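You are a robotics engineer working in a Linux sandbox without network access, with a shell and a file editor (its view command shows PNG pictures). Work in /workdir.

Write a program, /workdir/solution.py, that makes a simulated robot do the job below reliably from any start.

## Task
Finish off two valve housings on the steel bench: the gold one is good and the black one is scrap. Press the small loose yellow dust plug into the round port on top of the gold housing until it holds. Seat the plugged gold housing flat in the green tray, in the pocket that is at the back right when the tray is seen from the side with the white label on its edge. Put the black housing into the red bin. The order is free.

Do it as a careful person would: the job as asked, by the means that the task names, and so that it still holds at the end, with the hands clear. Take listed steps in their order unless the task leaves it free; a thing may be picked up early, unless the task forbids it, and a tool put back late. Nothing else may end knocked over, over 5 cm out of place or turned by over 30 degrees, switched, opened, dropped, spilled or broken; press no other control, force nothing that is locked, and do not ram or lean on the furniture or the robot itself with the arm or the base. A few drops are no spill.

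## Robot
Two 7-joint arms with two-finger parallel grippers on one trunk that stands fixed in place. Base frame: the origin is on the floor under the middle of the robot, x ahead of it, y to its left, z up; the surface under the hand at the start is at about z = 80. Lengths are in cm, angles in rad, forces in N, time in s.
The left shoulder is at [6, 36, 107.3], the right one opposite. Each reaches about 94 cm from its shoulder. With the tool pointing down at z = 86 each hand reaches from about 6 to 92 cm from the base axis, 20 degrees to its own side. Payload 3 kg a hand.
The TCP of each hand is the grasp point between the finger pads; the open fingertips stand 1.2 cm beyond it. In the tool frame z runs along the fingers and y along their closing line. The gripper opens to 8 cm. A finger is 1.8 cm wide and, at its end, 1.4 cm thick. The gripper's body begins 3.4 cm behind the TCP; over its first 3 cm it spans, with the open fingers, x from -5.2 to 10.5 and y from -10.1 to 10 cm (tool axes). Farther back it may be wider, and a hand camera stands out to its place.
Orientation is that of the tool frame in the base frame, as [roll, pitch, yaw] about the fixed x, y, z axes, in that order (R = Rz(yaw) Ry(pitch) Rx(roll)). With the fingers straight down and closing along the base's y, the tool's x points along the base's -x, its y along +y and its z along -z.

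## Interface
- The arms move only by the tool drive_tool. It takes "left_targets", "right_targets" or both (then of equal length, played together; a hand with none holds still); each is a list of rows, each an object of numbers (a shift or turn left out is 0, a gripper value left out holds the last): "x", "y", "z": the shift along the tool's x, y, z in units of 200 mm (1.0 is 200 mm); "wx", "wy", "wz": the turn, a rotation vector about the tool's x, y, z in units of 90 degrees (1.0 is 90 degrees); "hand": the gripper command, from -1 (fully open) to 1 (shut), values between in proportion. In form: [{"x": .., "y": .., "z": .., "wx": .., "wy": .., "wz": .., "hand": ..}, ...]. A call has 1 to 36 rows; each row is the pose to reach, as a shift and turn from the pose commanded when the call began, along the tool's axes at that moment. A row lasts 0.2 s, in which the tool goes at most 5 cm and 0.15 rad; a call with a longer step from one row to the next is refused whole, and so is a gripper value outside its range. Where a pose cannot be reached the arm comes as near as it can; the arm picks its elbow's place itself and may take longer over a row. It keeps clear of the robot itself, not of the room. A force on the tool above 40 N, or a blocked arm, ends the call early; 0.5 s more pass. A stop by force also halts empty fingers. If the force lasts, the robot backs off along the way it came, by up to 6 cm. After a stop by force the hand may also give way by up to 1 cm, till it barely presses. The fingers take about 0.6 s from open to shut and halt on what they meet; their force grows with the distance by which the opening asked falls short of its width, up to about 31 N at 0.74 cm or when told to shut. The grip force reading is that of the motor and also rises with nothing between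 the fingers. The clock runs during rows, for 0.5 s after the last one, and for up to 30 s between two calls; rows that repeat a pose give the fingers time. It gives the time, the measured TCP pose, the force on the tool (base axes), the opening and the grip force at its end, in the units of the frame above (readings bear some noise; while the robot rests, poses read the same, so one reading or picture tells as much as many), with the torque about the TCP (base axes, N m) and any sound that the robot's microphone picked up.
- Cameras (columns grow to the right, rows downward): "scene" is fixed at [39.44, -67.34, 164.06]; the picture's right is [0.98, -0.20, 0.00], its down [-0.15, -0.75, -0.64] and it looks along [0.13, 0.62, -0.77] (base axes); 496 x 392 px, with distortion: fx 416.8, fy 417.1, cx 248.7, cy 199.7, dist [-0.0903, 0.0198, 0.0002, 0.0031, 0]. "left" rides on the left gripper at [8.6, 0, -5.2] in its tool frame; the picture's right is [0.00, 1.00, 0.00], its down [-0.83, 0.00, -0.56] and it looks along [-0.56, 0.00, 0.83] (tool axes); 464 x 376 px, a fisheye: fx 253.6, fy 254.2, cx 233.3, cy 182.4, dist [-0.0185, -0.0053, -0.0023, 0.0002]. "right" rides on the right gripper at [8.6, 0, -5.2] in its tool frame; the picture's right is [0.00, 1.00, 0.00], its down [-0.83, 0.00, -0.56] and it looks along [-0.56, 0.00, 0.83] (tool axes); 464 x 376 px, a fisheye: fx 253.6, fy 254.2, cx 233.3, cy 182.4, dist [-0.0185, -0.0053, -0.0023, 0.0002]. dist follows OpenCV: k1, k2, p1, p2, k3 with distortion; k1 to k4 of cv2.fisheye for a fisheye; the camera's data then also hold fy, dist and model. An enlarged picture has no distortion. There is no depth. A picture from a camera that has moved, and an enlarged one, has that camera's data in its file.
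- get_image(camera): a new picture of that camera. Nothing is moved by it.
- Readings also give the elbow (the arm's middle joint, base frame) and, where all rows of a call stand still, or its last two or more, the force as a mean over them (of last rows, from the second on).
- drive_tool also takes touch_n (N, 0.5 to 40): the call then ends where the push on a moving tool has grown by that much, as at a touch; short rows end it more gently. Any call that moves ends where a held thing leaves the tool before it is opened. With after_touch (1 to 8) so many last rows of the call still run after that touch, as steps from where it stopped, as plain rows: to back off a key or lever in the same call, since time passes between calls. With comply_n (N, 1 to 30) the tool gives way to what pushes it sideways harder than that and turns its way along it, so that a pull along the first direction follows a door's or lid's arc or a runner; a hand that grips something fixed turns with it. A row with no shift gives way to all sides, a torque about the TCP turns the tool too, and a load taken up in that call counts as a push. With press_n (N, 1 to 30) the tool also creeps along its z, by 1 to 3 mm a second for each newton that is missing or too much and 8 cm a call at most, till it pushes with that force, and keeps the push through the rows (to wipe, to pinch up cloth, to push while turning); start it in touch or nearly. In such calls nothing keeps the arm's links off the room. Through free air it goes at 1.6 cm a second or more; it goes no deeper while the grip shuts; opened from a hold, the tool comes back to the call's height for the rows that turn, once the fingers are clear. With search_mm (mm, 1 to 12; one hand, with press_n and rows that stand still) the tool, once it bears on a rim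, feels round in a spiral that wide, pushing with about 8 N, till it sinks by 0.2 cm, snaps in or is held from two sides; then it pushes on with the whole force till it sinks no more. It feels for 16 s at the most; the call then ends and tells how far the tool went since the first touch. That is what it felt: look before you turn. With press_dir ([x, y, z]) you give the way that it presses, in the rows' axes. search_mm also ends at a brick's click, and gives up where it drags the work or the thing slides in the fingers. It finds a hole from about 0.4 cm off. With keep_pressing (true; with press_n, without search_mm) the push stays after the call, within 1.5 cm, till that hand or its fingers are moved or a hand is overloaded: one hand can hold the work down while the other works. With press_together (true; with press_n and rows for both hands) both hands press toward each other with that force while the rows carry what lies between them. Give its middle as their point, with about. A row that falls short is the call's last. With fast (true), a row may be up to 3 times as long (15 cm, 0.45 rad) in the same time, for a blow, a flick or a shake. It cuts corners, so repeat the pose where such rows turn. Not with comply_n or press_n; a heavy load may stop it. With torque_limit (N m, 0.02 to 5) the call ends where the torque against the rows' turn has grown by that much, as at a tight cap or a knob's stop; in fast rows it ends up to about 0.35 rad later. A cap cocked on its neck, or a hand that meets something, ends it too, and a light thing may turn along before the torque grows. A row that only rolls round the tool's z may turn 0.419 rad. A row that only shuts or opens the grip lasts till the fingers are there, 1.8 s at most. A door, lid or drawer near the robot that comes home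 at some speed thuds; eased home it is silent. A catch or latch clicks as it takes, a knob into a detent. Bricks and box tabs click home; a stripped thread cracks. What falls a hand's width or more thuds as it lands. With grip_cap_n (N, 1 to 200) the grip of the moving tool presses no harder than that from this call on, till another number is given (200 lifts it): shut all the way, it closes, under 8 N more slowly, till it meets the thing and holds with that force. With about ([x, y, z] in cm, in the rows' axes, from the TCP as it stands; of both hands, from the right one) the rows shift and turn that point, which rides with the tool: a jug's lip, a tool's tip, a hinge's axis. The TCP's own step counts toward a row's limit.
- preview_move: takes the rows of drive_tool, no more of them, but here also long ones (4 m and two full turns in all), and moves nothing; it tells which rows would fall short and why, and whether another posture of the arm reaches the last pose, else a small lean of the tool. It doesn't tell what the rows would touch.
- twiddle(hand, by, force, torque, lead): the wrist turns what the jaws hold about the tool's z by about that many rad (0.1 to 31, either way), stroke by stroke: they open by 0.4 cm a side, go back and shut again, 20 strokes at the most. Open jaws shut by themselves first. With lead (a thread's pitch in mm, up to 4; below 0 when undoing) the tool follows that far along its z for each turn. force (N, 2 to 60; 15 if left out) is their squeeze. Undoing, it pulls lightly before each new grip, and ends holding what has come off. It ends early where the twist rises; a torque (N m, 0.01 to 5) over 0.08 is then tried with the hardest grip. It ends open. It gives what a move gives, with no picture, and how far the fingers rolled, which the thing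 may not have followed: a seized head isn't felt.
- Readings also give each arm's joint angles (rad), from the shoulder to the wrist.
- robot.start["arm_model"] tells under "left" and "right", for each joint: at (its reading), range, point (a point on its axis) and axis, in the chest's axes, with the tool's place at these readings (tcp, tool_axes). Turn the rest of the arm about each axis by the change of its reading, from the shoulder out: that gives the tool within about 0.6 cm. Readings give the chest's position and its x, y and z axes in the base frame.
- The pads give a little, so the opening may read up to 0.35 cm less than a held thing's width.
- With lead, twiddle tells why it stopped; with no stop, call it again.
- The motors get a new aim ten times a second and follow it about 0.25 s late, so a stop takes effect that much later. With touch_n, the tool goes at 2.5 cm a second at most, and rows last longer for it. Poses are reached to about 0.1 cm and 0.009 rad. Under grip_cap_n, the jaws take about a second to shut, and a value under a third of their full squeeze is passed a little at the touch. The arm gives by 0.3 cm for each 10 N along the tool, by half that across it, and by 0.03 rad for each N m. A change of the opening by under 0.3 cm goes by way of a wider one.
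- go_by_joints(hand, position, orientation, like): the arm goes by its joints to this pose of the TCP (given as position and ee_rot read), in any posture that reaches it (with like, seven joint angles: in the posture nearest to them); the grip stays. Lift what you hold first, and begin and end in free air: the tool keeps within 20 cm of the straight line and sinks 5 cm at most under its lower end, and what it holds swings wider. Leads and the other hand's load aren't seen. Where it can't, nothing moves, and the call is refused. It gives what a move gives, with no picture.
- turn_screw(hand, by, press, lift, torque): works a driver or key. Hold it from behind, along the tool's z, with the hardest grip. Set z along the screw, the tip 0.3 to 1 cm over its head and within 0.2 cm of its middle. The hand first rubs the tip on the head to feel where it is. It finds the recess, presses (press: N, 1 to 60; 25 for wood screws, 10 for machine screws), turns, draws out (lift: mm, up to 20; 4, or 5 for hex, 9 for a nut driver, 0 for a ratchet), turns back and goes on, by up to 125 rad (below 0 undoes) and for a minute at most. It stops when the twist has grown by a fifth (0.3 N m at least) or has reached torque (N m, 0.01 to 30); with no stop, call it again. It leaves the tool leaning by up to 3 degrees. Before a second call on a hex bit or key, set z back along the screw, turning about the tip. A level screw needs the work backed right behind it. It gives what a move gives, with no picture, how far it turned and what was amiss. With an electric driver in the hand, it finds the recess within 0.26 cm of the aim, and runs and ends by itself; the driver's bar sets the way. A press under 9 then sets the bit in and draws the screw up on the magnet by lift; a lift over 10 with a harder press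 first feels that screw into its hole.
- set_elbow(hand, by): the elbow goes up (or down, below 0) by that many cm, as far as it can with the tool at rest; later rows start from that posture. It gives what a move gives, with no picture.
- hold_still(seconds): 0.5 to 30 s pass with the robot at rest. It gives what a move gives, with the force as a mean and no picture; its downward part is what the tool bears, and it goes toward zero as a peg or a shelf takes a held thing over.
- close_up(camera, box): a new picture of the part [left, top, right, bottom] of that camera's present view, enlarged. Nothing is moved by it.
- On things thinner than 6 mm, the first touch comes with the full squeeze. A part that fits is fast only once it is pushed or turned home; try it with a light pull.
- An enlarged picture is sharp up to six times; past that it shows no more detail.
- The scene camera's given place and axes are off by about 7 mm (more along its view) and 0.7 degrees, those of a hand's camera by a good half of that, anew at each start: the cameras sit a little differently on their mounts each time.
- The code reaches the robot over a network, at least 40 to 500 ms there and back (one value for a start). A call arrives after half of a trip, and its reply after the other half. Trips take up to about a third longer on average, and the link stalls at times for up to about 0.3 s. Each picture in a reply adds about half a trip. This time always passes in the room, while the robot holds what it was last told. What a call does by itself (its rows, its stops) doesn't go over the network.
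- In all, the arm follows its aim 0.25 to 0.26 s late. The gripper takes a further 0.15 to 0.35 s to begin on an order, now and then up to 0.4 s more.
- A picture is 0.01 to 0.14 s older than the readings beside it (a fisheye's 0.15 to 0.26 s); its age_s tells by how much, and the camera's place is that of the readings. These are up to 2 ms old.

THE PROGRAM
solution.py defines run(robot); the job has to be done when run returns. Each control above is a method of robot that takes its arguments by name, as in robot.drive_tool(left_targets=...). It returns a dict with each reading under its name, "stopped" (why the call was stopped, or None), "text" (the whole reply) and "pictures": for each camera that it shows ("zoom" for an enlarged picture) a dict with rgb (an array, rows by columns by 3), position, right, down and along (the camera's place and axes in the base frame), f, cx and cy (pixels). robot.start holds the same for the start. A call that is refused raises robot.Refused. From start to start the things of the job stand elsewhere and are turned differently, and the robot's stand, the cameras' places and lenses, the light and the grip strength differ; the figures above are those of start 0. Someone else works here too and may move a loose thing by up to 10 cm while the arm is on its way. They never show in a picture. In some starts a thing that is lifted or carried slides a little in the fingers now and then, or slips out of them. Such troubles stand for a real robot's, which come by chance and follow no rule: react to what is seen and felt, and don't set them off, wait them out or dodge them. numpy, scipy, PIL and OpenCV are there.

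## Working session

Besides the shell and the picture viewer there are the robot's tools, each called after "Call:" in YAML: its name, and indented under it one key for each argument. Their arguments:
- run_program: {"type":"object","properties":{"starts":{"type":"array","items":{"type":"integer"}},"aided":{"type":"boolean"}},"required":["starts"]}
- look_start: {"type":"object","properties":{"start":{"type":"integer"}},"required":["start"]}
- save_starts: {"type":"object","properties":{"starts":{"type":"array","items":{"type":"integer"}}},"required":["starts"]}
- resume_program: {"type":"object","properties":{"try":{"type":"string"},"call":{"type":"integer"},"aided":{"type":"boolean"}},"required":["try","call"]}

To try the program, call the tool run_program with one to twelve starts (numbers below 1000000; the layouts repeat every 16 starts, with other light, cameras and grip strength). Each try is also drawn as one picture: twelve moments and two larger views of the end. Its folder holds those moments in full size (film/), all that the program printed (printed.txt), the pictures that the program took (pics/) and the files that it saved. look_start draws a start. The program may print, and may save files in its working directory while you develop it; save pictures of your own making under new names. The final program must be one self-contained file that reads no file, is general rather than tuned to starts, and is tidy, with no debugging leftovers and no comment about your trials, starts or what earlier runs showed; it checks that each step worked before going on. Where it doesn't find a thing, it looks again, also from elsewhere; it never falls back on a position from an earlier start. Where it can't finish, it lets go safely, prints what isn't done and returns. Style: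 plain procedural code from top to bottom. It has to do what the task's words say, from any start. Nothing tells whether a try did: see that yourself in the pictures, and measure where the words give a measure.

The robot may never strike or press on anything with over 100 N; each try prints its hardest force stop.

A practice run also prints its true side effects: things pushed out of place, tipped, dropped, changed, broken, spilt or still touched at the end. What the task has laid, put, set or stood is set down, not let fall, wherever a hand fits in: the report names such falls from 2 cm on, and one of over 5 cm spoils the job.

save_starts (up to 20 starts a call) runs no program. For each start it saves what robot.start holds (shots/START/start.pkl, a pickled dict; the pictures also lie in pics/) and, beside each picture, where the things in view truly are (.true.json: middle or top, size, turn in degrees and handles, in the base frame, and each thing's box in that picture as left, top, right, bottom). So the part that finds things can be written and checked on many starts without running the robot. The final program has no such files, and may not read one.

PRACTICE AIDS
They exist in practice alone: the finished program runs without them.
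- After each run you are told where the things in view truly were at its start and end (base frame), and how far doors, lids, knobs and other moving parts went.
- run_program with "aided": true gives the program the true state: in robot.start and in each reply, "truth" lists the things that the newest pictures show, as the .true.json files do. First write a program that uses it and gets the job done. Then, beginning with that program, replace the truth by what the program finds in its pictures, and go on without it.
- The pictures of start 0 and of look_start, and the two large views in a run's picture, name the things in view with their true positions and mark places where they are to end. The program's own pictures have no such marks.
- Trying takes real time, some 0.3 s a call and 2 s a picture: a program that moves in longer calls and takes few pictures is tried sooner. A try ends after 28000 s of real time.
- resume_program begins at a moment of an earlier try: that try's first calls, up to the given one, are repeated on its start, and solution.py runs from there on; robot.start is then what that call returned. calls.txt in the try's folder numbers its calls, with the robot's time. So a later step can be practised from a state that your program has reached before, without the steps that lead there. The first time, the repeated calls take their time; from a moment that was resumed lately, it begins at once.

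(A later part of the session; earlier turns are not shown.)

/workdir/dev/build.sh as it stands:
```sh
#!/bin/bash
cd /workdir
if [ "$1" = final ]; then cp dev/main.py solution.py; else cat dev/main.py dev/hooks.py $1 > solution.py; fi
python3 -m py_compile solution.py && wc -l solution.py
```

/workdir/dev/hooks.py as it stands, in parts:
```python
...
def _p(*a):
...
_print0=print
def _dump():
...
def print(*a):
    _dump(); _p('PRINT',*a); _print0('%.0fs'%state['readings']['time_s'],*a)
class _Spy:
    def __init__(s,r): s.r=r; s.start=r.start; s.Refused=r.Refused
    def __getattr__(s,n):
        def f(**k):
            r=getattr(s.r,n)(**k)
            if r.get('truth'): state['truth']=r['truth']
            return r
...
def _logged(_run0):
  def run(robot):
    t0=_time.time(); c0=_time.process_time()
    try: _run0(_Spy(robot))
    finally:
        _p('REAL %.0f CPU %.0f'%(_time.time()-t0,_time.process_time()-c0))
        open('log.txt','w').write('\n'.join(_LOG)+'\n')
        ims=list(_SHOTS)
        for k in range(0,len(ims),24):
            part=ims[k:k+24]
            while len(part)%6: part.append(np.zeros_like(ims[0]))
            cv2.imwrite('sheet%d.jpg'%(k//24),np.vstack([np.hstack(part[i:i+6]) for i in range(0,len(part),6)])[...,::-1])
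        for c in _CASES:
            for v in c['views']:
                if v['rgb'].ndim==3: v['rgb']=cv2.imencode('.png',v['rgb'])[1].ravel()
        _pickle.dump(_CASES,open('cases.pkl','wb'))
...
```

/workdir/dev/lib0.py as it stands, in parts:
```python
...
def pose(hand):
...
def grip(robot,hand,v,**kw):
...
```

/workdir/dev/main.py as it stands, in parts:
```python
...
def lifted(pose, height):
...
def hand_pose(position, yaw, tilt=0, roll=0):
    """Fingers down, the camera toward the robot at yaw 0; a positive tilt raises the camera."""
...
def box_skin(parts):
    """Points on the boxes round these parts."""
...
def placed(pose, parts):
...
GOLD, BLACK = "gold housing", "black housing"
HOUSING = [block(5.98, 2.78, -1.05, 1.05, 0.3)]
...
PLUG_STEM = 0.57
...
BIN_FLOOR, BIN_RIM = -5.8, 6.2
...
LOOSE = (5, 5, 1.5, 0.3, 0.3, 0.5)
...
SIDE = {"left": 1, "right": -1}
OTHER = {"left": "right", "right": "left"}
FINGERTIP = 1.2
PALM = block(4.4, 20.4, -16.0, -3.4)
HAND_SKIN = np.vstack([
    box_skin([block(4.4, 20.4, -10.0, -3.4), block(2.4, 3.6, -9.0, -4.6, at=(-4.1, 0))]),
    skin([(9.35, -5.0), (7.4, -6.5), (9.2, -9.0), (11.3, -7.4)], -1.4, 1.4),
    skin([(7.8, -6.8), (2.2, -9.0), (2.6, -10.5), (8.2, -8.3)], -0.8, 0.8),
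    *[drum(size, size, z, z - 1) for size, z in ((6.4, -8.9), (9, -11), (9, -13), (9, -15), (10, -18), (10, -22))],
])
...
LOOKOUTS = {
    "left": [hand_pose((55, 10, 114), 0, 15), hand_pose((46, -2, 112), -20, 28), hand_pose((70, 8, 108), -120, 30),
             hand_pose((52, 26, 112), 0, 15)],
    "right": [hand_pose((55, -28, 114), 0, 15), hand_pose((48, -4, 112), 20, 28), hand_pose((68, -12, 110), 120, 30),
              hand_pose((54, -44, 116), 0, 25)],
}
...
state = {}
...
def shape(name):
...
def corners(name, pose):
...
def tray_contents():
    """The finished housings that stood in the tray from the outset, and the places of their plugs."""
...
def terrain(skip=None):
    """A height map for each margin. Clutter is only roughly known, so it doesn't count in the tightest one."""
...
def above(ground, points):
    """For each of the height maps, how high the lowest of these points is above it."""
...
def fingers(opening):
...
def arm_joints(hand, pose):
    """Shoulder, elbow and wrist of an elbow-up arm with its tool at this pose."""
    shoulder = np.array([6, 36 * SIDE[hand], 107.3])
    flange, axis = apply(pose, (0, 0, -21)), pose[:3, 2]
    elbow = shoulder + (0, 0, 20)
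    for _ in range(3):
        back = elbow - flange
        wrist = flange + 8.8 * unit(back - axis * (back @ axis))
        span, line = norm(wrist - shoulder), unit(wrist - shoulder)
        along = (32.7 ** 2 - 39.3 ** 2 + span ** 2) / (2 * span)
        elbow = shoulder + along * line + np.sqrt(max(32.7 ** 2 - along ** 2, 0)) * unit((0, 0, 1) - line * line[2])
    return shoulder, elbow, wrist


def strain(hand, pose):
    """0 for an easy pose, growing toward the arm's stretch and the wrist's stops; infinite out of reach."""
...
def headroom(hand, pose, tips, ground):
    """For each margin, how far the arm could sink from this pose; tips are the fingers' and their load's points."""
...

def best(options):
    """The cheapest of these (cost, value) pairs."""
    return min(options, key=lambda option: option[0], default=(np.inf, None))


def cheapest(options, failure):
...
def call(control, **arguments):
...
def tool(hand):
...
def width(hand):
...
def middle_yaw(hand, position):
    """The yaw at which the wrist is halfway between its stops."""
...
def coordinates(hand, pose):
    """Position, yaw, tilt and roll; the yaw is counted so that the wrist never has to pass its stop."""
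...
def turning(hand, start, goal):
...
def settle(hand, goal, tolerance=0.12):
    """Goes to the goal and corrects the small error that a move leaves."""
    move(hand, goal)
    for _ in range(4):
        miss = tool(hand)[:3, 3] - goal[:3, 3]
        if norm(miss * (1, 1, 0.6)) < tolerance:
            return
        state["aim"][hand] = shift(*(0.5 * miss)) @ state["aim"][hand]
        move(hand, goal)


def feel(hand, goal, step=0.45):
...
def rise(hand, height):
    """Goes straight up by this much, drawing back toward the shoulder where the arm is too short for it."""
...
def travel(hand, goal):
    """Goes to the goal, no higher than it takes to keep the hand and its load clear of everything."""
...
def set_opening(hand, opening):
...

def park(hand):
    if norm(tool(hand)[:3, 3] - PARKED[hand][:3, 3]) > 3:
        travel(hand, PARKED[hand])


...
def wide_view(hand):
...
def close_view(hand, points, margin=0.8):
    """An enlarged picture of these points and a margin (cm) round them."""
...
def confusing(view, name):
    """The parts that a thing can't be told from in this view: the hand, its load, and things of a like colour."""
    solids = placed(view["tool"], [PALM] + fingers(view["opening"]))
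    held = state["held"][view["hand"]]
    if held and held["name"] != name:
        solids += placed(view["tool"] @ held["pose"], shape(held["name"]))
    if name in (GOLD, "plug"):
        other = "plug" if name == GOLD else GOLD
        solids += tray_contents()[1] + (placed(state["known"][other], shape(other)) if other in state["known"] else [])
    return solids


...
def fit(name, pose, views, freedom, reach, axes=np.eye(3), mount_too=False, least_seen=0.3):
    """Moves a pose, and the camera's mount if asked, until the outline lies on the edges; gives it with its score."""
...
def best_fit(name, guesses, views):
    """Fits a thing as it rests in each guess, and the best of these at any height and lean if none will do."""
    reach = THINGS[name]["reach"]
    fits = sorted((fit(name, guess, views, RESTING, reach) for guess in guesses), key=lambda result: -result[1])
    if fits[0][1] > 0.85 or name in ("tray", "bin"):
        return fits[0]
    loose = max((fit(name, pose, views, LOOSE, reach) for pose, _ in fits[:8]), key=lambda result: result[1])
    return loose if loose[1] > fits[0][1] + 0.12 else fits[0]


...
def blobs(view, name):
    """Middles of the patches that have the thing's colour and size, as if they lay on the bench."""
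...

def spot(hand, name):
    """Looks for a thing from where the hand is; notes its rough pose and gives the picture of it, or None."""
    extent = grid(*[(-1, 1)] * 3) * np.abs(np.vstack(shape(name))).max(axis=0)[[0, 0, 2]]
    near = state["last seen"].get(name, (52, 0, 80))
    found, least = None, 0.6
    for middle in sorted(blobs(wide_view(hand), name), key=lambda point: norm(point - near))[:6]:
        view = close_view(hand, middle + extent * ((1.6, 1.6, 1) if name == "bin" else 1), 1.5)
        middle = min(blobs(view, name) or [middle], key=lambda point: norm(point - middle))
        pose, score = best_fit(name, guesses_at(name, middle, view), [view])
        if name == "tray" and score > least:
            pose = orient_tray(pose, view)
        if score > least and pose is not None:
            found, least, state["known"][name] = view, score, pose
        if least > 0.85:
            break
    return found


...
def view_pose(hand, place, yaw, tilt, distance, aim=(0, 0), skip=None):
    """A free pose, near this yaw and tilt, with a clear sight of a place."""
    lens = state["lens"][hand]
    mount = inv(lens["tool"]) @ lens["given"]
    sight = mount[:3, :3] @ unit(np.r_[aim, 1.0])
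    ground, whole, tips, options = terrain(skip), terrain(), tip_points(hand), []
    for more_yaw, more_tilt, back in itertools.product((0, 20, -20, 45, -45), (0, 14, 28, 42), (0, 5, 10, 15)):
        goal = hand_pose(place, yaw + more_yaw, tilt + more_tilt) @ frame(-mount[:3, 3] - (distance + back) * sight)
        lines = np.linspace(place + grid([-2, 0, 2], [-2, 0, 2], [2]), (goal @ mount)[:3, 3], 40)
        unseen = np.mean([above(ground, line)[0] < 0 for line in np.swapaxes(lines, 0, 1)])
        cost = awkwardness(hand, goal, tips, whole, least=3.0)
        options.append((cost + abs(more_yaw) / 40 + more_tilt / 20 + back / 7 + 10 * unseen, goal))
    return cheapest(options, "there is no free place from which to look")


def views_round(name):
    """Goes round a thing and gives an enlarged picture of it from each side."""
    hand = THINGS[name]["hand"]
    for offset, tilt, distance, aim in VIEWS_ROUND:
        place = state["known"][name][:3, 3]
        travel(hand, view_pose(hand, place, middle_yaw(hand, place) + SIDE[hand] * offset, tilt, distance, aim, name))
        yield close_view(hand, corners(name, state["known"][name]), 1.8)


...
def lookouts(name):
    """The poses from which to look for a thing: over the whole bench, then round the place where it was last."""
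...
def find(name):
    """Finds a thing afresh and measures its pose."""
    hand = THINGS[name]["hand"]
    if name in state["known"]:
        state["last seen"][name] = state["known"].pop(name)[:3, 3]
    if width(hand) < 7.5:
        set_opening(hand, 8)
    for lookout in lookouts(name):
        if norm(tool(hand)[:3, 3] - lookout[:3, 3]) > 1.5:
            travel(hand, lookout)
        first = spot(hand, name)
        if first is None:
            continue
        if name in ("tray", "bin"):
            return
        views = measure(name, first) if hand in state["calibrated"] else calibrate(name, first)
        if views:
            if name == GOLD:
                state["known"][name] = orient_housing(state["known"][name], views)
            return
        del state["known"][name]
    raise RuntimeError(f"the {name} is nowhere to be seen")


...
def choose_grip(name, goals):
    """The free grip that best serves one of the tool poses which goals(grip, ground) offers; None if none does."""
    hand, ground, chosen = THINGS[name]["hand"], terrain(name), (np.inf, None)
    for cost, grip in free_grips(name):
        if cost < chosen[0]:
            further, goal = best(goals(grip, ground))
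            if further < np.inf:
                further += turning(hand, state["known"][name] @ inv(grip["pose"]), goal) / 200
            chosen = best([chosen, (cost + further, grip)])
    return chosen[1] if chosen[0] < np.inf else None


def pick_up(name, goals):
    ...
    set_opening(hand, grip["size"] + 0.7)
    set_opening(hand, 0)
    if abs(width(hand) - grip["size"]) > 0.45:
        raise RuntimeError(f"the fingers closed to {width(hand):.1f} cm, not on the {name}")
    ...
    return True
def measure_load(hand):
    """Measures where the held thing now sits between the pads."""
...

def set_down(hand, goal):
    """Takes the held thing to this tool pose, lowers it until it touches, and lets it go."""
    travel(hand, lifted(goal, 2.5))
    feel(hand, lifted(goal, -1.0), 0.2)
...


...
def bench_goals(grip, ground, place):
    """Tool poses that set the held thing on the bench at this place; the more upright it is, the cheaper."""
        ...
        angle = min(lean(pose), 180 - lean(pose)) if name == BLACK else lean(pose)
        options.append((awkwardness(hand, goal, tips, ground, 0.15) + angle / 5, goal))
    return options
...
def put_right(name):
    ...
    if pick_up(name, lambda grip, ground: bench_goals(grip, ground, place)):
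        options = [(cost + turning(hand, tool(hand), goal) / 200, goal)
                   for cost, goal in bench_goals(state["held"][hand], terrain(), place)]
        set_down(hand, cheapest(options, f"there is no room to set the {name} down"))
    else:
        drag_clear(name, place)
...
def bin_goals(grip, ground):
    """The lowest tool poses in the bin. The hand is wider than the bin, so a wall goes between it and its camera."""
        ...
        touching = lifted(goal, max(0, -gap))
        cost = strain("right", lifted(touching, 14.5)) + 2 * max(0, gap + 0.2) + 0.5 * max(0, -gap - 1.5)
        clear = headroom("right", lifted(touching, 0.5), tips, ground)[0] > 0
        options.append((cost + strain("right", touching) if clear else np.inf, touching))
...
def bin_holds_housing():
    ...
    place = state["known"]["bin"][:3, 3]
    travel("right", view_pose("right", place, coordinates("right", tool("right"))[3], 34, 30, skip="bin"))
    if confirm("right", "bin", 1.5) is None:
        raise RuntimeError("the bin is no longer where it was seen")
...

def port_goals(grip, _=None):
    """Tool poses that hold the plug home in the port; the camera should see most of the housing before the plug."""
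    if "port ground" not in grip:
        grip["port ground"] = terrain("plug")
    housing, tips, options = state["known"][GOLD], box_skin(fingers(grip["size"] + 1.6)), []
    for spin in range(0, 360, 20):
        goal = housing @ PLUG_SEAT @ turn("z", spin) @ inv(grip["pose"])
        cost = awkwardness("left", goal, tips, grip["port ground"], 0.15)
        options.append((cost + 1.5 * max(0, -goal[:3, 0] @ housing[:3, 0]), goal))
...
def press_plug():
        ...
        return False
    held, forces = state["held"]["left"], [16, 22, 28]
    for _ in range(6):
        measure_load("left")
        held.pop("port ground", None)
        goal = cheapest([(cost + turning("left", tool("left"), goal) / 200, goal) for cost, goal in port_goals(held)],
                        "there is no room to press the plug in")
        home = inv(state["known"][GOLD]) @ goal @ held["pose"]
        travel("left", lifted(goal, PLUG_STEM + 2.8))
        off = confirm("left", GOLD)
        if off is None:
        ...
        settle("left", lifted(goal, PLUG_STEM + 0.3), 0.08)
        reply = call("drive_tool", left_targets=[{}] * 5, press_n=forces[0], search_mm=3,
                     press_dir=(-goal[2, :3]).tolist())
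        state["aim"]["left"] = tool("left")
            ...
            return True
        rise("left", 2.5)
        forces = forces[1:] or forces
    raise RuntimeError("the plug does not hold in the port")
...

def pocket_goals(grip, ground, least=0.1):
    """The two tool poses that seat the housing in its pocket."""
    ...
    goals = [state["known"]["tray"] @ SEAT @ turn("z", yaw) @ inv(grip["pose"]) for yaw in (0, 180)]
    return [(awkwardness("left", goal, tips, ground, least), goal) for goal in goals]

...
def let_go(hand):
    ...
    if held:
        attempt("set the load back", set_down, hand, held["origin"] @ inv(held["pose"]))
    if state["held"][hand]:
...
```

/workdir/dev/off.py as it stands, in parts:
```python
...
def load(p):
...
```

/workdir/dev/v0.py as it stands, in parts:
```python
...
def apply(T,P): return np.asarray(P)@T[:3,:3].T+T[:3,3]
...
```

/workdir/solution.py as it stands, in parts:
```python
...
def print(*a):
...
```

```bash
cd /workdir; awk '$1<=150' runs/015_start0/log.txt | cut -c1-200 | grep -v " travel \| set_opening " | sed -n 18,90p
```

```text
   37 #15 confirm black [62.57 -5.64 81.15][96 0 0] S0.98 err[0 0 0.1] T(95.0,0)  
   39   r pick_up 3 [62.5 -4.7 86.1 95.6 48.9 -0.1] w 5.18 F [0 0 0] j [-0.8 1.6 -0.7]
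   42   r feel 10 [62.5 -4.8 82.9 95.6 48.9 -0.1] w 5.18 F [0 0 0] j [-0.8 1.5 -0.6]
   42 #16 confirm black [62.58 -5.68 81.2][96 0 0] S1.00 err[0 -0.1 0.1] T(95.0,0)  
   43   r settle 3 [62.5 -4.8 82.6 95.6 48.9 -0.1] w 5.18 F [0 0 -1] j [-0.8 1.5 -0.6]
   47   r rise 4 [62.6 -4.7 85.3 95.6 48.8 -0.1] w 2.77 F [0 0 0] j [-0.8 1.6 -0.7]
   47 PRINT Could not put the black housing into the bin this time: the bin is out of reach
   52   r feel 20 [62.5 -4.7 82.7 95.6 48.8 -0.1] w 2.77 F [1 0 0] j [-0.8 1.5 -0.6] !! stopped in row 15 (right hand): the force on the tool changed by as much as was asked; the commanded pose now li
   55   r rise 4 [62.3 -4.5 87.6 95.6 48.8 -0.2] w 4.34 F [0 0 0] j [-0.8 1.6 -0.7]
   61 #17 spot bin [56.12 -29.07 86.31][-45 0 0] S1.00 err[0 -0.1 0.1] T(-45.0,0)  
   61 #18 spot black [62.61 -5.65 81.1][96 0 0] S1.00 err[0 -0.1 0] T(95.0,0)  
   67 #19 measure black [62.62 -5.64 81.09][96 0 0] S1.00 err[0 0 0] T(95.0,0)  
   71 #20 confirm black [62.59 -5.58 81.08][96 0 0] S1.00 err[0 0 0] T(95.0,0)  
   73   r pick_up 3 [63 -5.6 86 5.8 13.9 -0.1] w 7.96 F [0 0 0] j [0 1.1 0.4]
   76   r feel 10 [63 -5.6 82.7 5.8 13.9 -0.1] w 7.96 F [-1 0 1] j [0 1 0.4]
   76 #21 confirm black [62.58 -5.57 81.13][96 0 0] S1.00 err[0 0 0] T(95.0,0)  
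   77   r settle 3 [62.9 -5.6 82.5 5.8 13.9 -0.1] w 7.96 F [0 0 0] j [0 1 0.4]
   82   r rise 4 [62.9 -5.6 85.1 5.7 14 0.3] w 0.0 F [0 -1 1] j [0 1.1 0.4] !! stopped in row 4 (right hand): the held thing left the tool; the commanded pose is now the measured one
   82 PRINT Could not put the black housing into the bin this time: the black housing slipped out of the fingers
   85   r rise 4 [62.7 -5.9 89.9 5.7 14 0.2] w 1.61 F [0 0 0] j [0 1.2 0.4]
   90 #22 spot bin [56.11 -29.1 86.31][-45 0 0] S1.00 err[0 -0.1 0.1] T(-45.0,0)  
   93 #23 confirm bin [56.16 -29.1 86.33][-45 0 0] S1.00 err[0.1 -0.1 0.1] T(-45.0,0)  
   95 #24 spot black [62.65 -5.78 81.1][96 0 0] S1.00 err[-0.1 -0.1 0] T(96.0,0)  
   99 #25 measure black [62.67 -5.73 81.07][96 0 0] S1.00 err[0 0 0] T(96.0,0)  
  106 #26 confirm black [62.62 -5.7 81.14][96 0 0] S0.99 err[-0.1 0 0] T(96.0,0)  
  107   r pick_up 3 [62.5 -4.7 86 96.2 48.9 0.1] w 5.21 F [0 0 0] j [-0.7 1.5 -0.7]
  110   r feel 10 [62.6 -4.7 82.9 96.2 48.9 0.1] w 5.21 F [-1 1 0] j [-0.7 1.5 -0.7]
  110 #27 confirm black [62.61 -5.74 81.18][96 0 0] S1.00 err[-0.1 0 0.1] T(96.0,0)  
  112   r settle 3 [62.6 -4.7 82.6 96.2 48.9 0.1] w 5.21 F [0 0 0] j [-0.7 1.5 -0.7]
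  113   r settle 3 [62.5 -4.8 82.6 96.2 48.9 0.1] w 5.21 F [0 1 -1] j [-0.7 1.5 -0.7]
  117   r rise 4 [62.6 -4.8 85.1 96.2 48.9 0.1] w 2.72 F [0 1 -1] j [-0.7 1.5 -0.7]
  117 PRINT Could not put the black housing into the bin this time: the bin is out of reach
  122   r feel 20 [62.4 -4.8 82.6 96.2 48.9 0.1] w 2.72 F [0 0 0] j [-0.7 1.5 -0.7] !! stopped in row 15 (right hand): the force on the tool changed by as much as was asked; the commanded pose now lie
  125   r rise 4 [62.3 -4.9 87.7 96.2 48.9 0.1] w 4.37 F [1 0 0] j [-0.7 1.5 -0.7]
  131 #28 spot bin [56.12 -29.1 86.31][-45 0 0] S1.00 err[0 -0.1 0.1] T(-45.0,0)  
  131 #29 spot black [62.57 -5.85 81.1][97 0 0] S1.00 err[0.1 -0.1 0] T(96.0,0)  
  136 #30 measure black [62.58 -5.84 81.08][96 0 0] S1.00 err[0.1 -0.1 0] T(96.0,0)  
  141 #31 confirm black [62.54 -5.77 81.09][97 0 0] S1.00 err[0 -0.1 0] T(96.0,0)  
  143   r pick_up 3 [62.8 -5.7 86 6.6 14.1 0.1] w 7.96 F [1 0 0] j [0.1 1.1 0.3]
  145   r feel 10 [62.9 -5.8 82.7 6.6 14.1 0.1] w 7.96 F [0 0 0] j [0.1 1 0.3]
  145 #32 confirm black [62.52 -5.75 81.11][97 0 0] S1.00 err[0 -0.1 0] T(96.0,0)  
  147   r settle 3 [62.8 -5.8 82.4 6.6 14.1 0.1] w 7.96 F [0 0 0] j [0.1 1 0.3]
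```

```bash
cd /workdir; cat > dev/exp_slip.py <<'EOF'
import numpy as np
from scipy.spatial.transform import Rotation
def show(r,tag):
    ex=[l for l in r['text'].split('\n') if not l.startswith(('left_','right_','chest','time_s','left joints','right joints'))]
    print(tag,r.get('time_s'),r.get('left_position'),r.get('left_gripper_width'),r.get('left_grip_force'),[e[:90] for e in ex],[(t.get('centre'),t.get('tilt')) for t in r.get('truth',[]) if t['name']=='dust plug'], list(r['pictures']))
def run(robot):
    r=robot.start
    R=Rotation.from_euler('xyz',r.get('left_ee_rot',[3.1416,0,3.1416])).as_matrix()
    d=R.T@np.array([9.8,-8.1,2.4])/20
    rows=[dict(x=d[0]*k/8,y=d[1]*k/8,z=d[2]*k/8) for k in list(range(1,9))+[8,8]]
    r=robot.drive_tool(left_targets=rows); show(r,'move')
    for i in range(4):
        r=robot.get_image(camera='scene'); show(r,'scene')
        r=robot.get_image(camera='left'); show(r,'left')
EOF
cp dev/exp_slip.py solution.py
```

```text
(no output)
```

Call:
resume_program:
  try: "015_start0"
  call: 146
  aided: true

```text
start 0: the program ran to its end; ended at 227 s after 9 calls; force stops 0; side effects: none; picture: runs/016_start0/film.png
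truly, at the start (base frame, cm): valve housing middle [64.8, 8.2, 81.1], turned -96.0 degrees; green tray fourth pocket top [79.6, 5.2, 80.8], turned -92.0 degrees; valve housing middle [62.6, -5.6, 81.1], turned 95.0 degrees; reject bin top [56.1, -29.0, 80.4], turned -45.0 degrees; code reader middle [77.4, -19.9, 88.3], turned -160.0 degrees; dust plug middle [54.0, 18.0, 81.0], turned -90.0 degrees; reject bin middle [56.1, -29.0, 86.2], turned -45.0 degrees; valve housing middle [72.5, 27.2, 81.9], turned -89.0 degrees; dust plug middle [79.8, 15.9, 83.5], turned -92.0 degrees; valve housing middle [72.3, 36.6, 81.9], turned -89.0 degrees; valve housing middle [80.0, 14.6, 81.9], turned -92.0 degrees; valve housing middle [79.7, 27.4, 81.9], turned -89.0 degrees; part tray middle [76.2, 10.0, 80.8], turned -92.0 degrees; part tray middle [76.0, 32.0, 80.8], turned -89.0 degrees; sponge middle [76.0, -9.0, 81.6]; cell lamp switch middle [74.5, 48.2, 86.7], turned to 90.0 degrees (shut 0.0, open 90.0)
truly, at the end (base frame, cm): valve housing middle [64.8, 8.2, 81.1], turned -96.0 degrees; green tray fourth pocket top [79.6, 5.2, 80.8], turned -92.0 degrees; valve housing middle [53.5, -29.4, 81.5], turned 37.0 degrees; reject bin top [56.1, -29.0, 80.4], turned -45.0 degrees; part tray middle [76.2, 10.0, 80.8], turned -92.0 degrees; dust plug middle [79.8, 15.9, 83.5], turned -92.0 degrees; valve housing middle [80.0, 14.6, 81.9], turned -92.0 degrees; valve housing middle [72.5, 27.2, 81.9], turned -89.0 degrees; dust plug middle [42.6, 16.9, 80.7], turned -82.0 degrees; sponge middle [76.0, -9.0, 81.6]; valve housing middle [79.7, 27.4, 81.9], turned -89.0 degrees; part tray middle [76.0, 32.0, 80.8], turned -89.0 degrees; valve housing middle [72.3,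 36.6, 81.9], turned -89.0 degrees; code reader middle [77.4, -19.9, 88.3], turned -160.0 degrees; test button middle [99.5, 6.5, 85.2], slid to -0.0 (shut 0.0, open 0.4); reject bin middle [56.1, -29.0, 86.2], turned -45.0 degrees
truly, parts that move: cell lamp switch turns from 0 (shut) to 90 (open) degrees: 90 at the start, 90 to 90 on the way, 90 at the end; start button slides from 0 (shut) to 4 (open) mm: -0 at the start, -0 to -0 on the way, -0 at the end; reset button slides from 0 (shut) to 4 (open) mm: -0 at the start, -0 to -0 on the way, -0 at the end; gauge plunger slides from 0 (shut) to 29 (open) mm: -0 at the start, -0 to -0 on the way, -0 at the end; test button slides from 0 (shut) to 4 (open) mm: -0 at the start, -0 to -0 on the way, -0 at the end; tools drawer slides from 0 (shut) to 400 (open) mm: 0 at the start, 0 to 0 on the way, 0 at the end; ultrasonic bath timer knob turns from 0 (shut) to 270 (open) degrees: 0 at the start, 0 to 0 on the way, 0 at the end; spares drawer slides from 0 (shut) to 400 (open) mm: 0 at the start, 0 to 0 on the way, 0 at the end
move 225.1 [63.85, 10.22, 87.07] 0.01 23.9 ['stopped in row 10 (left hand): the held thing left the tool; the commanded pose is now the'] [([79.8, 15.9, 83.5], 0), ([42.6, 16.9, 80.7], 93)] []
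scene None None None None ['taken'] [([79.8, 15.9, 83.5], 0), ([42.6, 16.9, 80.7], 93)] ['scene']
left None None None None ['taken'] [([79.8, 15.9, 83.5], 0), ([42.6, 16.9, 80.7], 93)] ['left']
scene None None None None ['taken'] [([79.8, 15.9, 83.5], 0), ([42.6, 16.9, 80.7], 93)] ['scene']
left None None None None ['taken'] [([79.8, 15.9, 83.5], 0), ([42.6, 16.9, 80.7], 93)] ['left']
scene None None None None ['taken'] [([79.8, 15.9, 83.5], 0), ([42.6, 16.9, 80.7], 93)] ['scene']
left None None None None ['taken'] [([79.8, 15.9, 83.5], 0), ([42.6, 16.9, 80.7], 93)] ['left']
scene None None None None ['taken'] [([79.8, 15.9, 83.5], 0), ([42.6, 16.9, 80.7], 93)] ['scene']
left None None None None ['taken'] [([79.8, 15.9, 83.5], 0), ([42.6, 16.9, 80.7], 93)] ['left']
```

```bash
cd /workdir; cat > dev/exp_slip.py <<'EOF'
import numpy as np
from scipy.spatial.transform import Rotation
def show(r,tag):
    ex=[l for l in r['text'].split('\n') if not l.startswith(('left_','right_','chest','time_s','left joints','right joints'))]
    print(tag,r.get('time_s'),r.get('left_position'),r.get('left_gripper_width'),r.get('left_grip_force'),[e[:70] for e in ex],[(t.get('centre'),t.get('tilt')) for t in r.get('truth',[]) if t['name']=='dust plug' and t['centre'][0]<75])
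def run(robot):
    r=robot.start
    R=Rotation.from_euler('xyz',r.get('left_ee_rot',[3.1416,0,3.1416])).as_matrix()
    d=R.T@np.array([9.8,-8.1,2.4])/20
    rows=[dict(x=d[0]*k/8,y=d[1]*k/8,z=d[2]*k/8) for k in list(range(1,9))+[8,8]]
    r=robot.drive_tool(left_targets=rows,grip_cap_n=4); show(r,'move')
    for i in range(3):
        r=robot.hold_still(seconds=0.5); show(r,'hold')
        r=robot.get_image(camera='left'); show(r,'left')
EOF
cp dev/exp_slip.py solution.py
```

```text
(no output)
```

Call:
resume_program:
  try: "015_start0"
  call: 146
  aided: true

```text
start 0: the program ran to its end; ended at 229 s after 7 calls; force stops 0; side effects: marked/cap is still touched; picture: runs/017_start0/film.png
truly, at the start (base frame, cm): valve housing middle [64.8, 8.2, 81.1], turned -96.0 degrees; green tray fourth pocket top [79.6, 5.2, 80.8], turned -92.0 degrees; valve housing middle [62.6, -5.6, 81.1], turned 95.0 degrees; reject bin top [56.1, -29.0, 80.4], turned -45.0 degrees; code reader middle [77.4, -19.9, 88.3], turned -160.0 degrees; dust plug middle [54.0, 18.0, 81.0], turned -90.0 degrees; reject bin middle [56.1, -29.0, 86.2], turned -45.0 degrees; valve housing middle [72.5, 27.2, 81.9], turned -89.0 degrees; dust plug middle [79.8, 15.9, 83.5], turned -92.0 degrees; valve housing middle [72.3, 36.6, 81.9], turned -89.0 degrees; valve housing middle [80.0, 14.6, 81.9], turned -92.0 degrees; valve housing middle [79.7, 27.4, 81.9], turned -89.0 degrees; part tray middle [76.2, 10.0, 80.8], turned -92.0 degrees; part tray middle [76.0, 32.0, 80.8], turned -89.0 degrees; sponge middle [76.0, -9.0, 81.6]; cell lamp switch middle [74.5, 48.2, 86.7], turned to 90.0 degrees (shut 0.0, open 90.0)
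truly, at the end (base frame, cm): valve housing middle [64.8, 8.2, 81.1], turned -96.0 degrees; green tray fourth pocket top [79.6, 5.2, 80.8], turned -92.0 degrees; valve housing middle [53.5, -29.4, 81.5], turned 37.0 degrees; reject bin top [56.1, -29.0, 80.4], turned -45.0 degrees; dust plug middle [63.7, 10.2, 85.9], turned -90.0 degrees; part tray middle [76.2, 10.0, 80.8], turned -92.0 degrees; dust plug middle [79.8, 15.9, 83.5], turned -92.0 degrees; valve housing middle [80.0, 14.6, 81.9], turned -92.0 degrees; valve housing middle [72.5, 27.2, 81.9], turned -89.0 degrees; sponge middle [76.0, -9.0, 81.6]; valve housing middle [79.7, 27.4, 81.9], turned -89.0 degrees; part tray middle [76.0, 32.0, 80.8], turned -89.0 degrees; valve housing middle [72.3, 36.6, 81.9], turned -89.0 degrees; code reader middle [77.4, -19.9, 88.3], turned -160.0 degrees; test button middle [99.5, 6.5, 85.2], slid to -0.0 (shut 0.0, open 0.4); reject bin middle [56.1, -29.0, 86.2], turned -45.0 degrees
truly, parts that move: cell lamp switch turns from 0 (shut) to 90 (open) degrees: 90 at the start, 90 to 90 on the way, 90 at the end; start button slides from 0 (shut) to 4 (open) mm: -0 at the start, -0 to -0 on the way, -0 at the end; test button slides from 0 (shut) to 4 (open) mm: -0 at the start, -0 to -0 on the way, -0 at the end
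move 224.9 [63.86, 10.24, 87.04] 1.3 3.6 [] [([63.7, 10.2, 85.9], 0)]
hold 226.0 [63.85, 10.25, 87.05] 1.3 3.9 [] [([63.7, 10.2, 86.0], 0)]
left None None None None ['taken'] [([63.7, 10.2, 85.9], 0)]
hold 227.3 [63.85, 10.25, 87.05] 1.3 3.7 [] [([63.7, 10.2, 86.0], 0)]
left None None None None ['taken'] [([63.7, 10.2, 85.9], 0)]
hold 228.7 [63.85, 10.25, 87.05] 1.3 3.9 [] [([63.7, 10.2, 86.0], 0)]
left None None None None ['taken'] [([63.7, 10.2, 85.9], 0)]
```

```bash
cd /workdir
cat > dev/t4.py <<'EOF'
from off import *
load('/workdir/runs/015_start0/state1.pkl')
g=state['held']['right']; print(g['pose'],g['size'])
ground=terrain(); pose=state['known']['bin']
load_=apply(g['pose'],box_skin(HOUSING)); tips=np.vstack([box_skin(fingers(min(8,g['size']+1.6))),load_])
for yaw,side in ((0,-1),(180,1)):
    goal=pose@hand_pose((side*3.3,-2.4,BIN_RIM-8.3),yaw,12)
    gap=apply(goal,load_)[:,2].min()-pose[2,3]-BIN_FLOOR
    t=lifted(goal,max(0,-gap))
    print(gap,strain('right',lifted(t,14.5)),strain('right',t),headroom('right',lifted(t,.5),tips,ground))
    print(above(ground,apply(t,HAND_SKIN)),above(ground,apply(t,load_)),apply(inv(pose)@t,load_).min(0),apply(inv(pose)@t,load_).max(0))
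EOF
cd dev; python3 t4.py
```

```text
[[-0.66  0.    0.75 -0.47]
 [ 0.    1.    0.    0.  ]
 [-0.75  0.   -0.66  1.65]
 [ 0.    0.    0.    1.  ]] 2.78
-0.6521340021765498 0.0 0.0 [ -9.82 -10.94 -11.5 ]
[ 0.91  0.77 -3.86] [-10.32 -11.44 -12.  ] [-6.2 -3.8 -5.8] [-0.15 -1.   -0.52]
-0.6501251764926197 0.0 0.0 [ -9.82 -10.94 -11.5 ]
[ 1.05  0.91 -3.87] [-10.32 -11.44 -12.  ] [ 0.15 -3.8  -5.8 ] [ 6.2  -1.   -0.52]
```

```bash
cd /workdir; python3 - <<'EOF'
import re
p='dev/main.py'; s=open(p).read()
def rep(a,b,n=1):
    global s
    assert s.count(a)==n,(s.count(a),a)
    s=s.replace(a,b)
# confusing
rep('''        solids += tray_contents()[1] + (placed(state["known"][other], shape(other)) if other in state["known"] else [])
''','''        solids += tray_contents()[1] + [(state["known"][thing], part) for thing in (other, BLACK, "bin")
                                        if thing in state["known"] and (name == "plug" or thing == other)
                                        for part in shape(thing)]
''')
rep('''    loose = max((fit(name, pose, views, LOOSE, reach) for pose, _ in fits[:8]), key=lambda result: result[1])
    return loose if loose[1] > fits[0][1] + 0.12 else fits[0]
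''','''    loose = [fit(name, pose, views, LOOSE, reach) for pose, _ in fits[:8]]
    possible = [(pose, score) for pose, score in loose
                if score > fits[0][1] + 0.12 and -0.4 < corners(name, pose)[:, 2].min() - state["bench"] < 2.5]
    return max(possible, key=lambda result: result[1], default=fits[0])
''')
rep('''def spot(hand, name):''','''def spot(hand, name, ruled_out=()):''')
rep('''    for middle in sorted(blobs(wide_view(hand), name), key=lambda point: norm(point - near))[:6]:
''','''    middles = [point for point in blobs(wide_view(hand), name) if all(norm(point - no) > 2 for no in ruled_out)]
    for middle in sorted(middles, key=lambda point: norm(point - near))[:6]:
''')
rep('''    """A free pose, near this yaw and tilt, with a clear sight of a place."""''','''    """A free pose, near this yaw and tilt, with a clear sight of a place; None if there is none."""''')
rep('''    return cheapest(options, "there is no free place from which to look")
''','''    return best(options)[1]
''')
rep('''def best(options):
    """The cheapest of these (cost, value) pairs."""
    return min(options, key=lambda option: option[0], default=(np.inf, None))
''','''def best(options):
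    """The cheapest of these (cost, value) pairs; its value is None if no cost is finite."""
    return min([(np.inf, None), *options], key=lambda option: option[0])
''')
rep('''        travel(hand, view_pose(hand, place, middle_yaw(hand, place) + SIDE[hand] * offset, tilt, distance, aim, name))
        yield close_view(hand, corners(name, state["known"][name]), 1.8)
''','''        goal = view_pose(hand, place, middle_yaw(hand, place) + SIDE[hand] * offset, tilt, distance, aim, name)
        if goal is not None:
            travel(hand, goal)
            yield close_view(hand, corners(name, state["known"][name]), 1.8)
''')
rep('''    for lookout in lookouts(name):
        if norm(tool(hand)[:3, 3] - lookout[:3, 3]) > 1.5:
            travel(hand, lookout)
        first = spot(hand, name)
''','''    ruled_out = []
    for lookout in (pose for pose in lookouts(name) if pose is not None):
        if norm(tool(hand)[:3, 3] - lookout[:3, 3]) > 1.5:
            travel(hand, lookout)
        first = spot(hand, name, ruled_out)
''')
rep('''        del state["known"][name]
    raise RuntimeError(f"the {name} is nowhere to be seen")''','''        ruled_out.append(state["known"].pop(name)[:3, 3])
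    raise RuntimeError(f"the {name} is nowhere to be seen")''')
rep('''            chosen = best([chosen, (cost + further, grip)])
    return chosen[1] if chosen[0] < np.inf else None
''','''                chosen = best([chosen, (cost + further, dict(grip, home=goal @ grip["pose"]))])
    return chosen[1]
''')
rep('''    """The free grip that best serves one of the tool poses which goals(grip, ground) offers; None if none does."""''',
'''    """The free grip that best serves one of the tool poses which goals(grip, ground) offers; None if none does.

    The grip's home is the pose that the thing has at that goal.
    """''')
rep('''    set_opening(hand, 0)
    if abs(width(hand) - grip["size"]) > 0.45:''','''    squeeze(hand, LIGHT_GRIP if name == "plug" else FULL_GRIP)
    if abs(width(hand) - grip["size"]) > 0.45:''')
rep('''def park(hand):''','''def squeeze(hand, force):
    call("drive_tool", **{hand + "_targets": [{"hand": 1}] * 4}, grip_cap_n=force)


def park(hand):''')
rep('''FINGERTIP = 1.2
''','''FINGERTIP = 1.2
LIGHT_GRIP, FULL_GRIP = 4, 200
''')
rep('''        options = [(cost + turning(hand, tool(hand), goal) / 200, goal)
                   for cost, goal in bench_goals(state["held"][hand], terrain(), place)]
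        set_down(hand, cheapest(options, f"there is no room to set the {name} down"))
''','''        set_down(hand, state["held"][hand]["home"])
''')
rep('''def set_down(hand, goal):
    """Takes the held thing to this tool pose, lowers it until it touches, and lets it go."""
''','''def set_down(hand, pose):
    """Takes the held thing to this pose, lowers it until it touches, and lets it go."""
    goal = pose @ inv(state["held"][hand]["pose"])
''')
rep('''set_down, hand, held["origin"] @ inv(held["pose"]))''','''set_down, hand, held["origin"])''')
rep('''        cost = strain("right", lifted(touching, 14.5)) + 2 * max(0, gap + 0.2) + 0.5 * max(0, -gap - 1.5)
''','''        fall = (goal @ grip["pose"])[2, 3] + max(0, -gap) - pose[2, 3] - BIN_FLOOR - 1.05
        cost = strain("right", lifted(touching, 14.5)) + 2 * max(0, gap + 0.2) + fall
''')
rep('''    travel("right", view_pose("right", place, coordinates("right", tool("right"))[3], 34, 30, skip="bin"))
''','''    goal = view_pose("right", place, coordinates("right", tool("right"))[3], 34, 30, skip="bin")
    travel("right", LOOKOUTS["right"][0] if goal is None else goal)
''')
rep('''    for _ in range(3):
        options = [(cost + turning("right", tool("right"), goal) / 200, goal)
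                   for cost, goal in bin_goals(state["held"]["right"], terrain())]
        goal = cheapest(options, "the bin is out of reach")
        in_bin = inv(state["known"]["bin"]) @ goal
        travel("right", lifted(goal, 14.5))
''','''    held = state["held"]["right"]
    in_bin = inv(state["known"]["bin"]) @ held["home"] @ inv(held["pose"])
    for _ in range(3):
        travel("right", lifted(state["known"]["bin"] @ in_bin, 14.5))
''')
rep('''def port_goals(grip, _=None):''','''def port_goals(grip, ground):''')
rep('''    if "port ground" not in grip:
        grip["port ground"] = terrain("plug")
''','')
rep('''tips, grip["port ground"], 0.15)''','''tips, ground, 0.15)''')
rep('''    held, forces = state["held"]["left"], [16, 22, 28]
    for _ in range(6):
        measure_load("left")
        held.pop("port ground", None)
        goal = cheapest([(cost + turning("left", tool("left"), goal) / 200, goal) for cost, goal in port_goals(held)],
                        "there is no room to press the plug in")
        home = inv(state["known"][GOLD]) @ goal @ held["pose"]
        travel("left", lifted(goal, PLUG_STEM + 2.8))
''','''    held, forces = state["held"]["left"], [16, 22, 28]
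    home = inv(state["known"][GOLD]) @ held["home"]
    for _ in range(6):
        travel("left", lifted(state["known"][GOLD] @ home @ inv(held["pose"]), PLUG_STEM + 2.2))
''')
rep('''        reply = call("drive_tool", left_targets=[{}] * 5, press_n=forces[0], search_mm=3,
''','''        reply = call("drive_tool", left_targets=[{}] * 5, press_n=forces[0], search_mm=3, grip_cap_n=FULL_GRIP,
''')
rep('''        rise("left", 2.5)
        forces''','''        squeeze("left", LIGHT_GRIP)
        rise("left", 2.0)
        forces''')
rep('''def pocket_goals(grip, ground, least=0.1):''','''def pocket_goals(grip, ground):''')
rep('''tips, ground, least), goal) for goal in goals]''','''tips, ground, 0.1), goal) for goal in goals]''')
rep('''    for _ in range(4):
        measure_load("left")
        goal = cheapest([(cost + turning("left", tool("left"), goal) / 200, goal)
                         for cost, goal in pocket_goals(held, terrain(), -0.4)],
                        "the pocket is out of reach with this grip")
        home = inv(state["known"]["tray"]) @ goal @ held["pose"]
        travel("left", lifted(goal, 2.0))
''','''    home = inv(state["known"]["tray"]) @ held["home"]
    for _ in range(4):
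        travel("left", lifted(state["known"]["tray"] @ home @ inv(held["pose"]), 2.0))
''')
open(p,'w').write(s)

p='dev/hooks.py'; s=open(p).read()
rep('''    def __init__(s,r): s.r=r; s.start=r.start; s.Refused=r.Refused
''','''    def __init__(s,r):
        s.r=r; s.start=r.start; s.Refused=r.Refused
        if not all(h in r.start['pictures'] for h in SIDE):
            s.start=dict(r.hold_still(seconds=0.5)); s.start['pictures']={h:r.get_image(camera=h)['pictures'][h] for h in SIDE}
''')
rep('''    _dump(); _p('PRINT',*a); _print0('%.0fs'%state['readings']['time_s'],*a)
''','''    _dump(); _p('PRINT',*a); _print0('%.0fs'%state['readings']['time_s'],*a)
    if sum('PRINT' in l and 'nowhere' in l for l in _LOG)>=2 or _N[0]>9: raise SystemExit
''')
rep('''    try: _run0(_Spy(robot))
''','''    try: _run0(_Spy(robot))
    except SystemExit: pass
''')
open(p,'w').write(s)
EOF
dev/build.sh
```

```text
1359 solution.py
```

Call:
run_program:
  starts: [0,1]
  aided: true

```text
start 0: the program ran to its end; ended at 222 s after 145 calls; force stops 0; side effects: none; picture: runs/018_start0/film.png
truly, at the start (base frame, cm): valve housing middle [64.8, 8.2, 81.1], turned -96.0 degrees; green tray fourth pocket top [79.6, 5.2, 80.8], turned -92.0 degrees; valve housing middle [62.6, -5.6, 81.1], turned 95.0 degrees; reject bin top [56.1, -29.0, 80.4], turned -45.0 degrees; code reader middle [77.4, -19.9, 88.3], turned -160.0 degrees; dust plug middle [54.0, 18.0, 81.0], turned -90.0 degrees; reject bin middle [56.1, -29.0, 86.2], turned -45.0 degrees; valve housing middle [72.5, 27.2, 81.9], turned -89.0 degrees; dust plug middle [79.8, 15.9, 83.5], turned -92.0 degrees; valve housing middle [72.3, 36.6, 81.9], turned -89.0 degrees; valve housing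 middle [80.0, 14.6, 81.9], turned -92.0 degrees; valve housing middle [79.7, 27.4, 81.9], turned -89.0 degrees; part tray middle [76.2, 10.0, 80.8], turned -92.0 degrees; part tray middle [76.0, 32.0, 80.8], turned -89.0 degrees; sponge middle [76.0, -9.0, 81.6]; cell lamp switch middle [74.5, 48.2, 86.7], turned to 90.0 degrees (shut 0.0, open 90.0)
truly, at the end (base frame, cm): valve housing middle [79.7, 5.1, 81.9], turned -90.0 degrees; green tray fourth pocket top [79.7, 5.2, 80.8], turned -92.0 degrees; valve housing middle [51.9, -28.1, 81.5], turned -134.0 degrees; reject bin top [56.1, -29.0, 80.4], turned -45.0 degrees; reject bin middle [56.1, -29.0, 86.2], turned -45.0 degrees; cell lamp switch middle [74.5, 48.2, 86.7], turned to 90.0 degrees (shut 0.0, open 90.0); valve housing middle [72.3, 36.6, 81.9], turned -89.0 degrees; start button middle [74.5, 53.2, 86.2], slid to -0.0 (shut 0.0, open 0.4)
truly, parts that move: cell lamp switch turns from 0 (shut) to 90 (open) degrees: 90 at the start, 90 to 90 on the way, 90 at the end; start button slides from 0 (shut) to 4 (open) mm: -0 at the start, -0 to -0 on the way, -0 at the end; reset button slides from 0 (shut) to 4 (open) mm: -0 at the start, -0 to -0 on the way, -0 at the end; gauge plunger slides from 0 (shut) to 29 (open) mm: -0 at the start, -0 to -0 on the way, -0 at the end; test button slides from 0 (shut) to 4 (open) mm: -0 at the start, -0 to -0 on the way, -0 at the end; tools drawer slides from 0 (shut) to 400 (open) mm: 0 at the start, 0 to 0 on the way, 0 at the end; spares drawer slides from 0 (shut) to 400 (open) mm: 0 at the start, 0 to 0 on the way, 0 at the end; ultrasonic bath timer knob turns from 0 (shut) to 270 (open) degrees: 0 at the start, 0 to 0 on the way, 0 at the end
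167s Could not seat the gold housing in the tray this time: the gold housing slipped out of the fingers
222s The job is done.

start 1: the program ran to its end; ended at 380 s after 203 calls; force stops 0; side effects: none; picture: runs/018_start1/film.png
truly, at the start (base frame, cm): valve housing middle [63.3, 7.6, 81.1], turned 12.0 degrees; green tray fourth pocket top [79.6, 5.2, 80.8], turned -92.0 degrees; valve housing middle [52.0, 0.1, 81.1], turned 1.0 degrees; reject bin top [51.4, -34.2, 80.4], turned -160.0 degrees; dust plug middle [54.0, 18.0, 81.0], turned -90.0 degrees; reject bin middle [51.4, -34.2, 86.2], turned -160.0 degrees; valve housing middle [72.5, 27.2, 81.9], turned -89.0 degrees; dust plug middle [79.8, 15.9, 83.5], turned -92.0 degrees; code reader middle [77.4, -19.9, 88.3], turned -160.0 degrees; valve housing middle [80.0, 14.6, 81.9], turned -92.0 degrees; part tray middle [76.2, 10.0, 80.8], turned -92.0 degrees; valve housing middle [79.7, 27.4, 81.9], turned -89.0 degrees; valve housing middle [72.3, 36.6, 81.9], turned -89.0 degrees; part tray middle [76.0, 32.0, 80.8], turned -89.0 degrees; cell lamp switch middle [74.5, 48.2, 86.7], turned to 90.0 degrees (shut 0.0, open 90.0); sponge middle [76.0, -9.0, 81.6]
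truly, at the end (base frame, cm): valve housing middle [79.7, 5.2, 81.9], turned -92.0 degrees; green tray fourth pocket top [79.6, 5.2, 80.8], turned -92.0 degrees; valve housing middle [49.7, -32.4, 81.5], turned 20.0 degrees; reject bin top [51.4, -34.2, 80.4], turned -160.0 degrees; reject bin middle [51.4, -34.2, 86.2], turned -160.0 degrees; cell lamp switch middle [74.5, 48.2, 86.7], turned to 90.0 degrees (shut 0.0, open 90.0); valve housing middle [72.3, 36.6, 81.9], turned -89.0 degrees; start button middle [74.5, 53.2, 86.2], slid to -0.0 (shut 0.0, open 0.4); reset button middle [74.5, 57.8, 86.2], slid to -0.0 (shut 0.0, open 0.4); valve housing middle [72.5, 27.2, 81.9], turned -89.0 degrees
truly, parts that move: cell lamp switch turns from 0 (shut) to 90 (open) degrees: 90 at the start, 90 to 90 on the way, 90 at the end; start button slides from 0 (shut) to 4 (open) mm: -0 at the start, -0 to -0 on the way, -0 at the end; reset button slides from 0 (shut) to 4 (open) mm: -0 at the start, -0 to -0 on the way, -0 at the end; ultrasonic bath timer knob turns from 0 (shut) to 270 (open) degrees: 0 at the start, 0 to 0 on the way, 0 at the end; gauge plunger slides from 0 (shut) to 29 (open) mm: -0 at the start, -0 to -0 on the way, -0 at the end; ultrasonic bath power button slides from 0 (shut) to 2 (open) mm: -0 at the start, -0 to -0 on the way, -0 at the end; spray bottle trigger turns from 0 (shut) to 20 (open) degrees: -0 at the start, -0 to -0 on the way, -0 at the end; tools drawer slides from 0 (shut) to 400 (open) mm: 0 at the start, 0 to 0 on the way, 0 at the end
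205s Could not press the plug into the gold housing this time: the gold housing is nowhere to be seen
380s The job is done.
```

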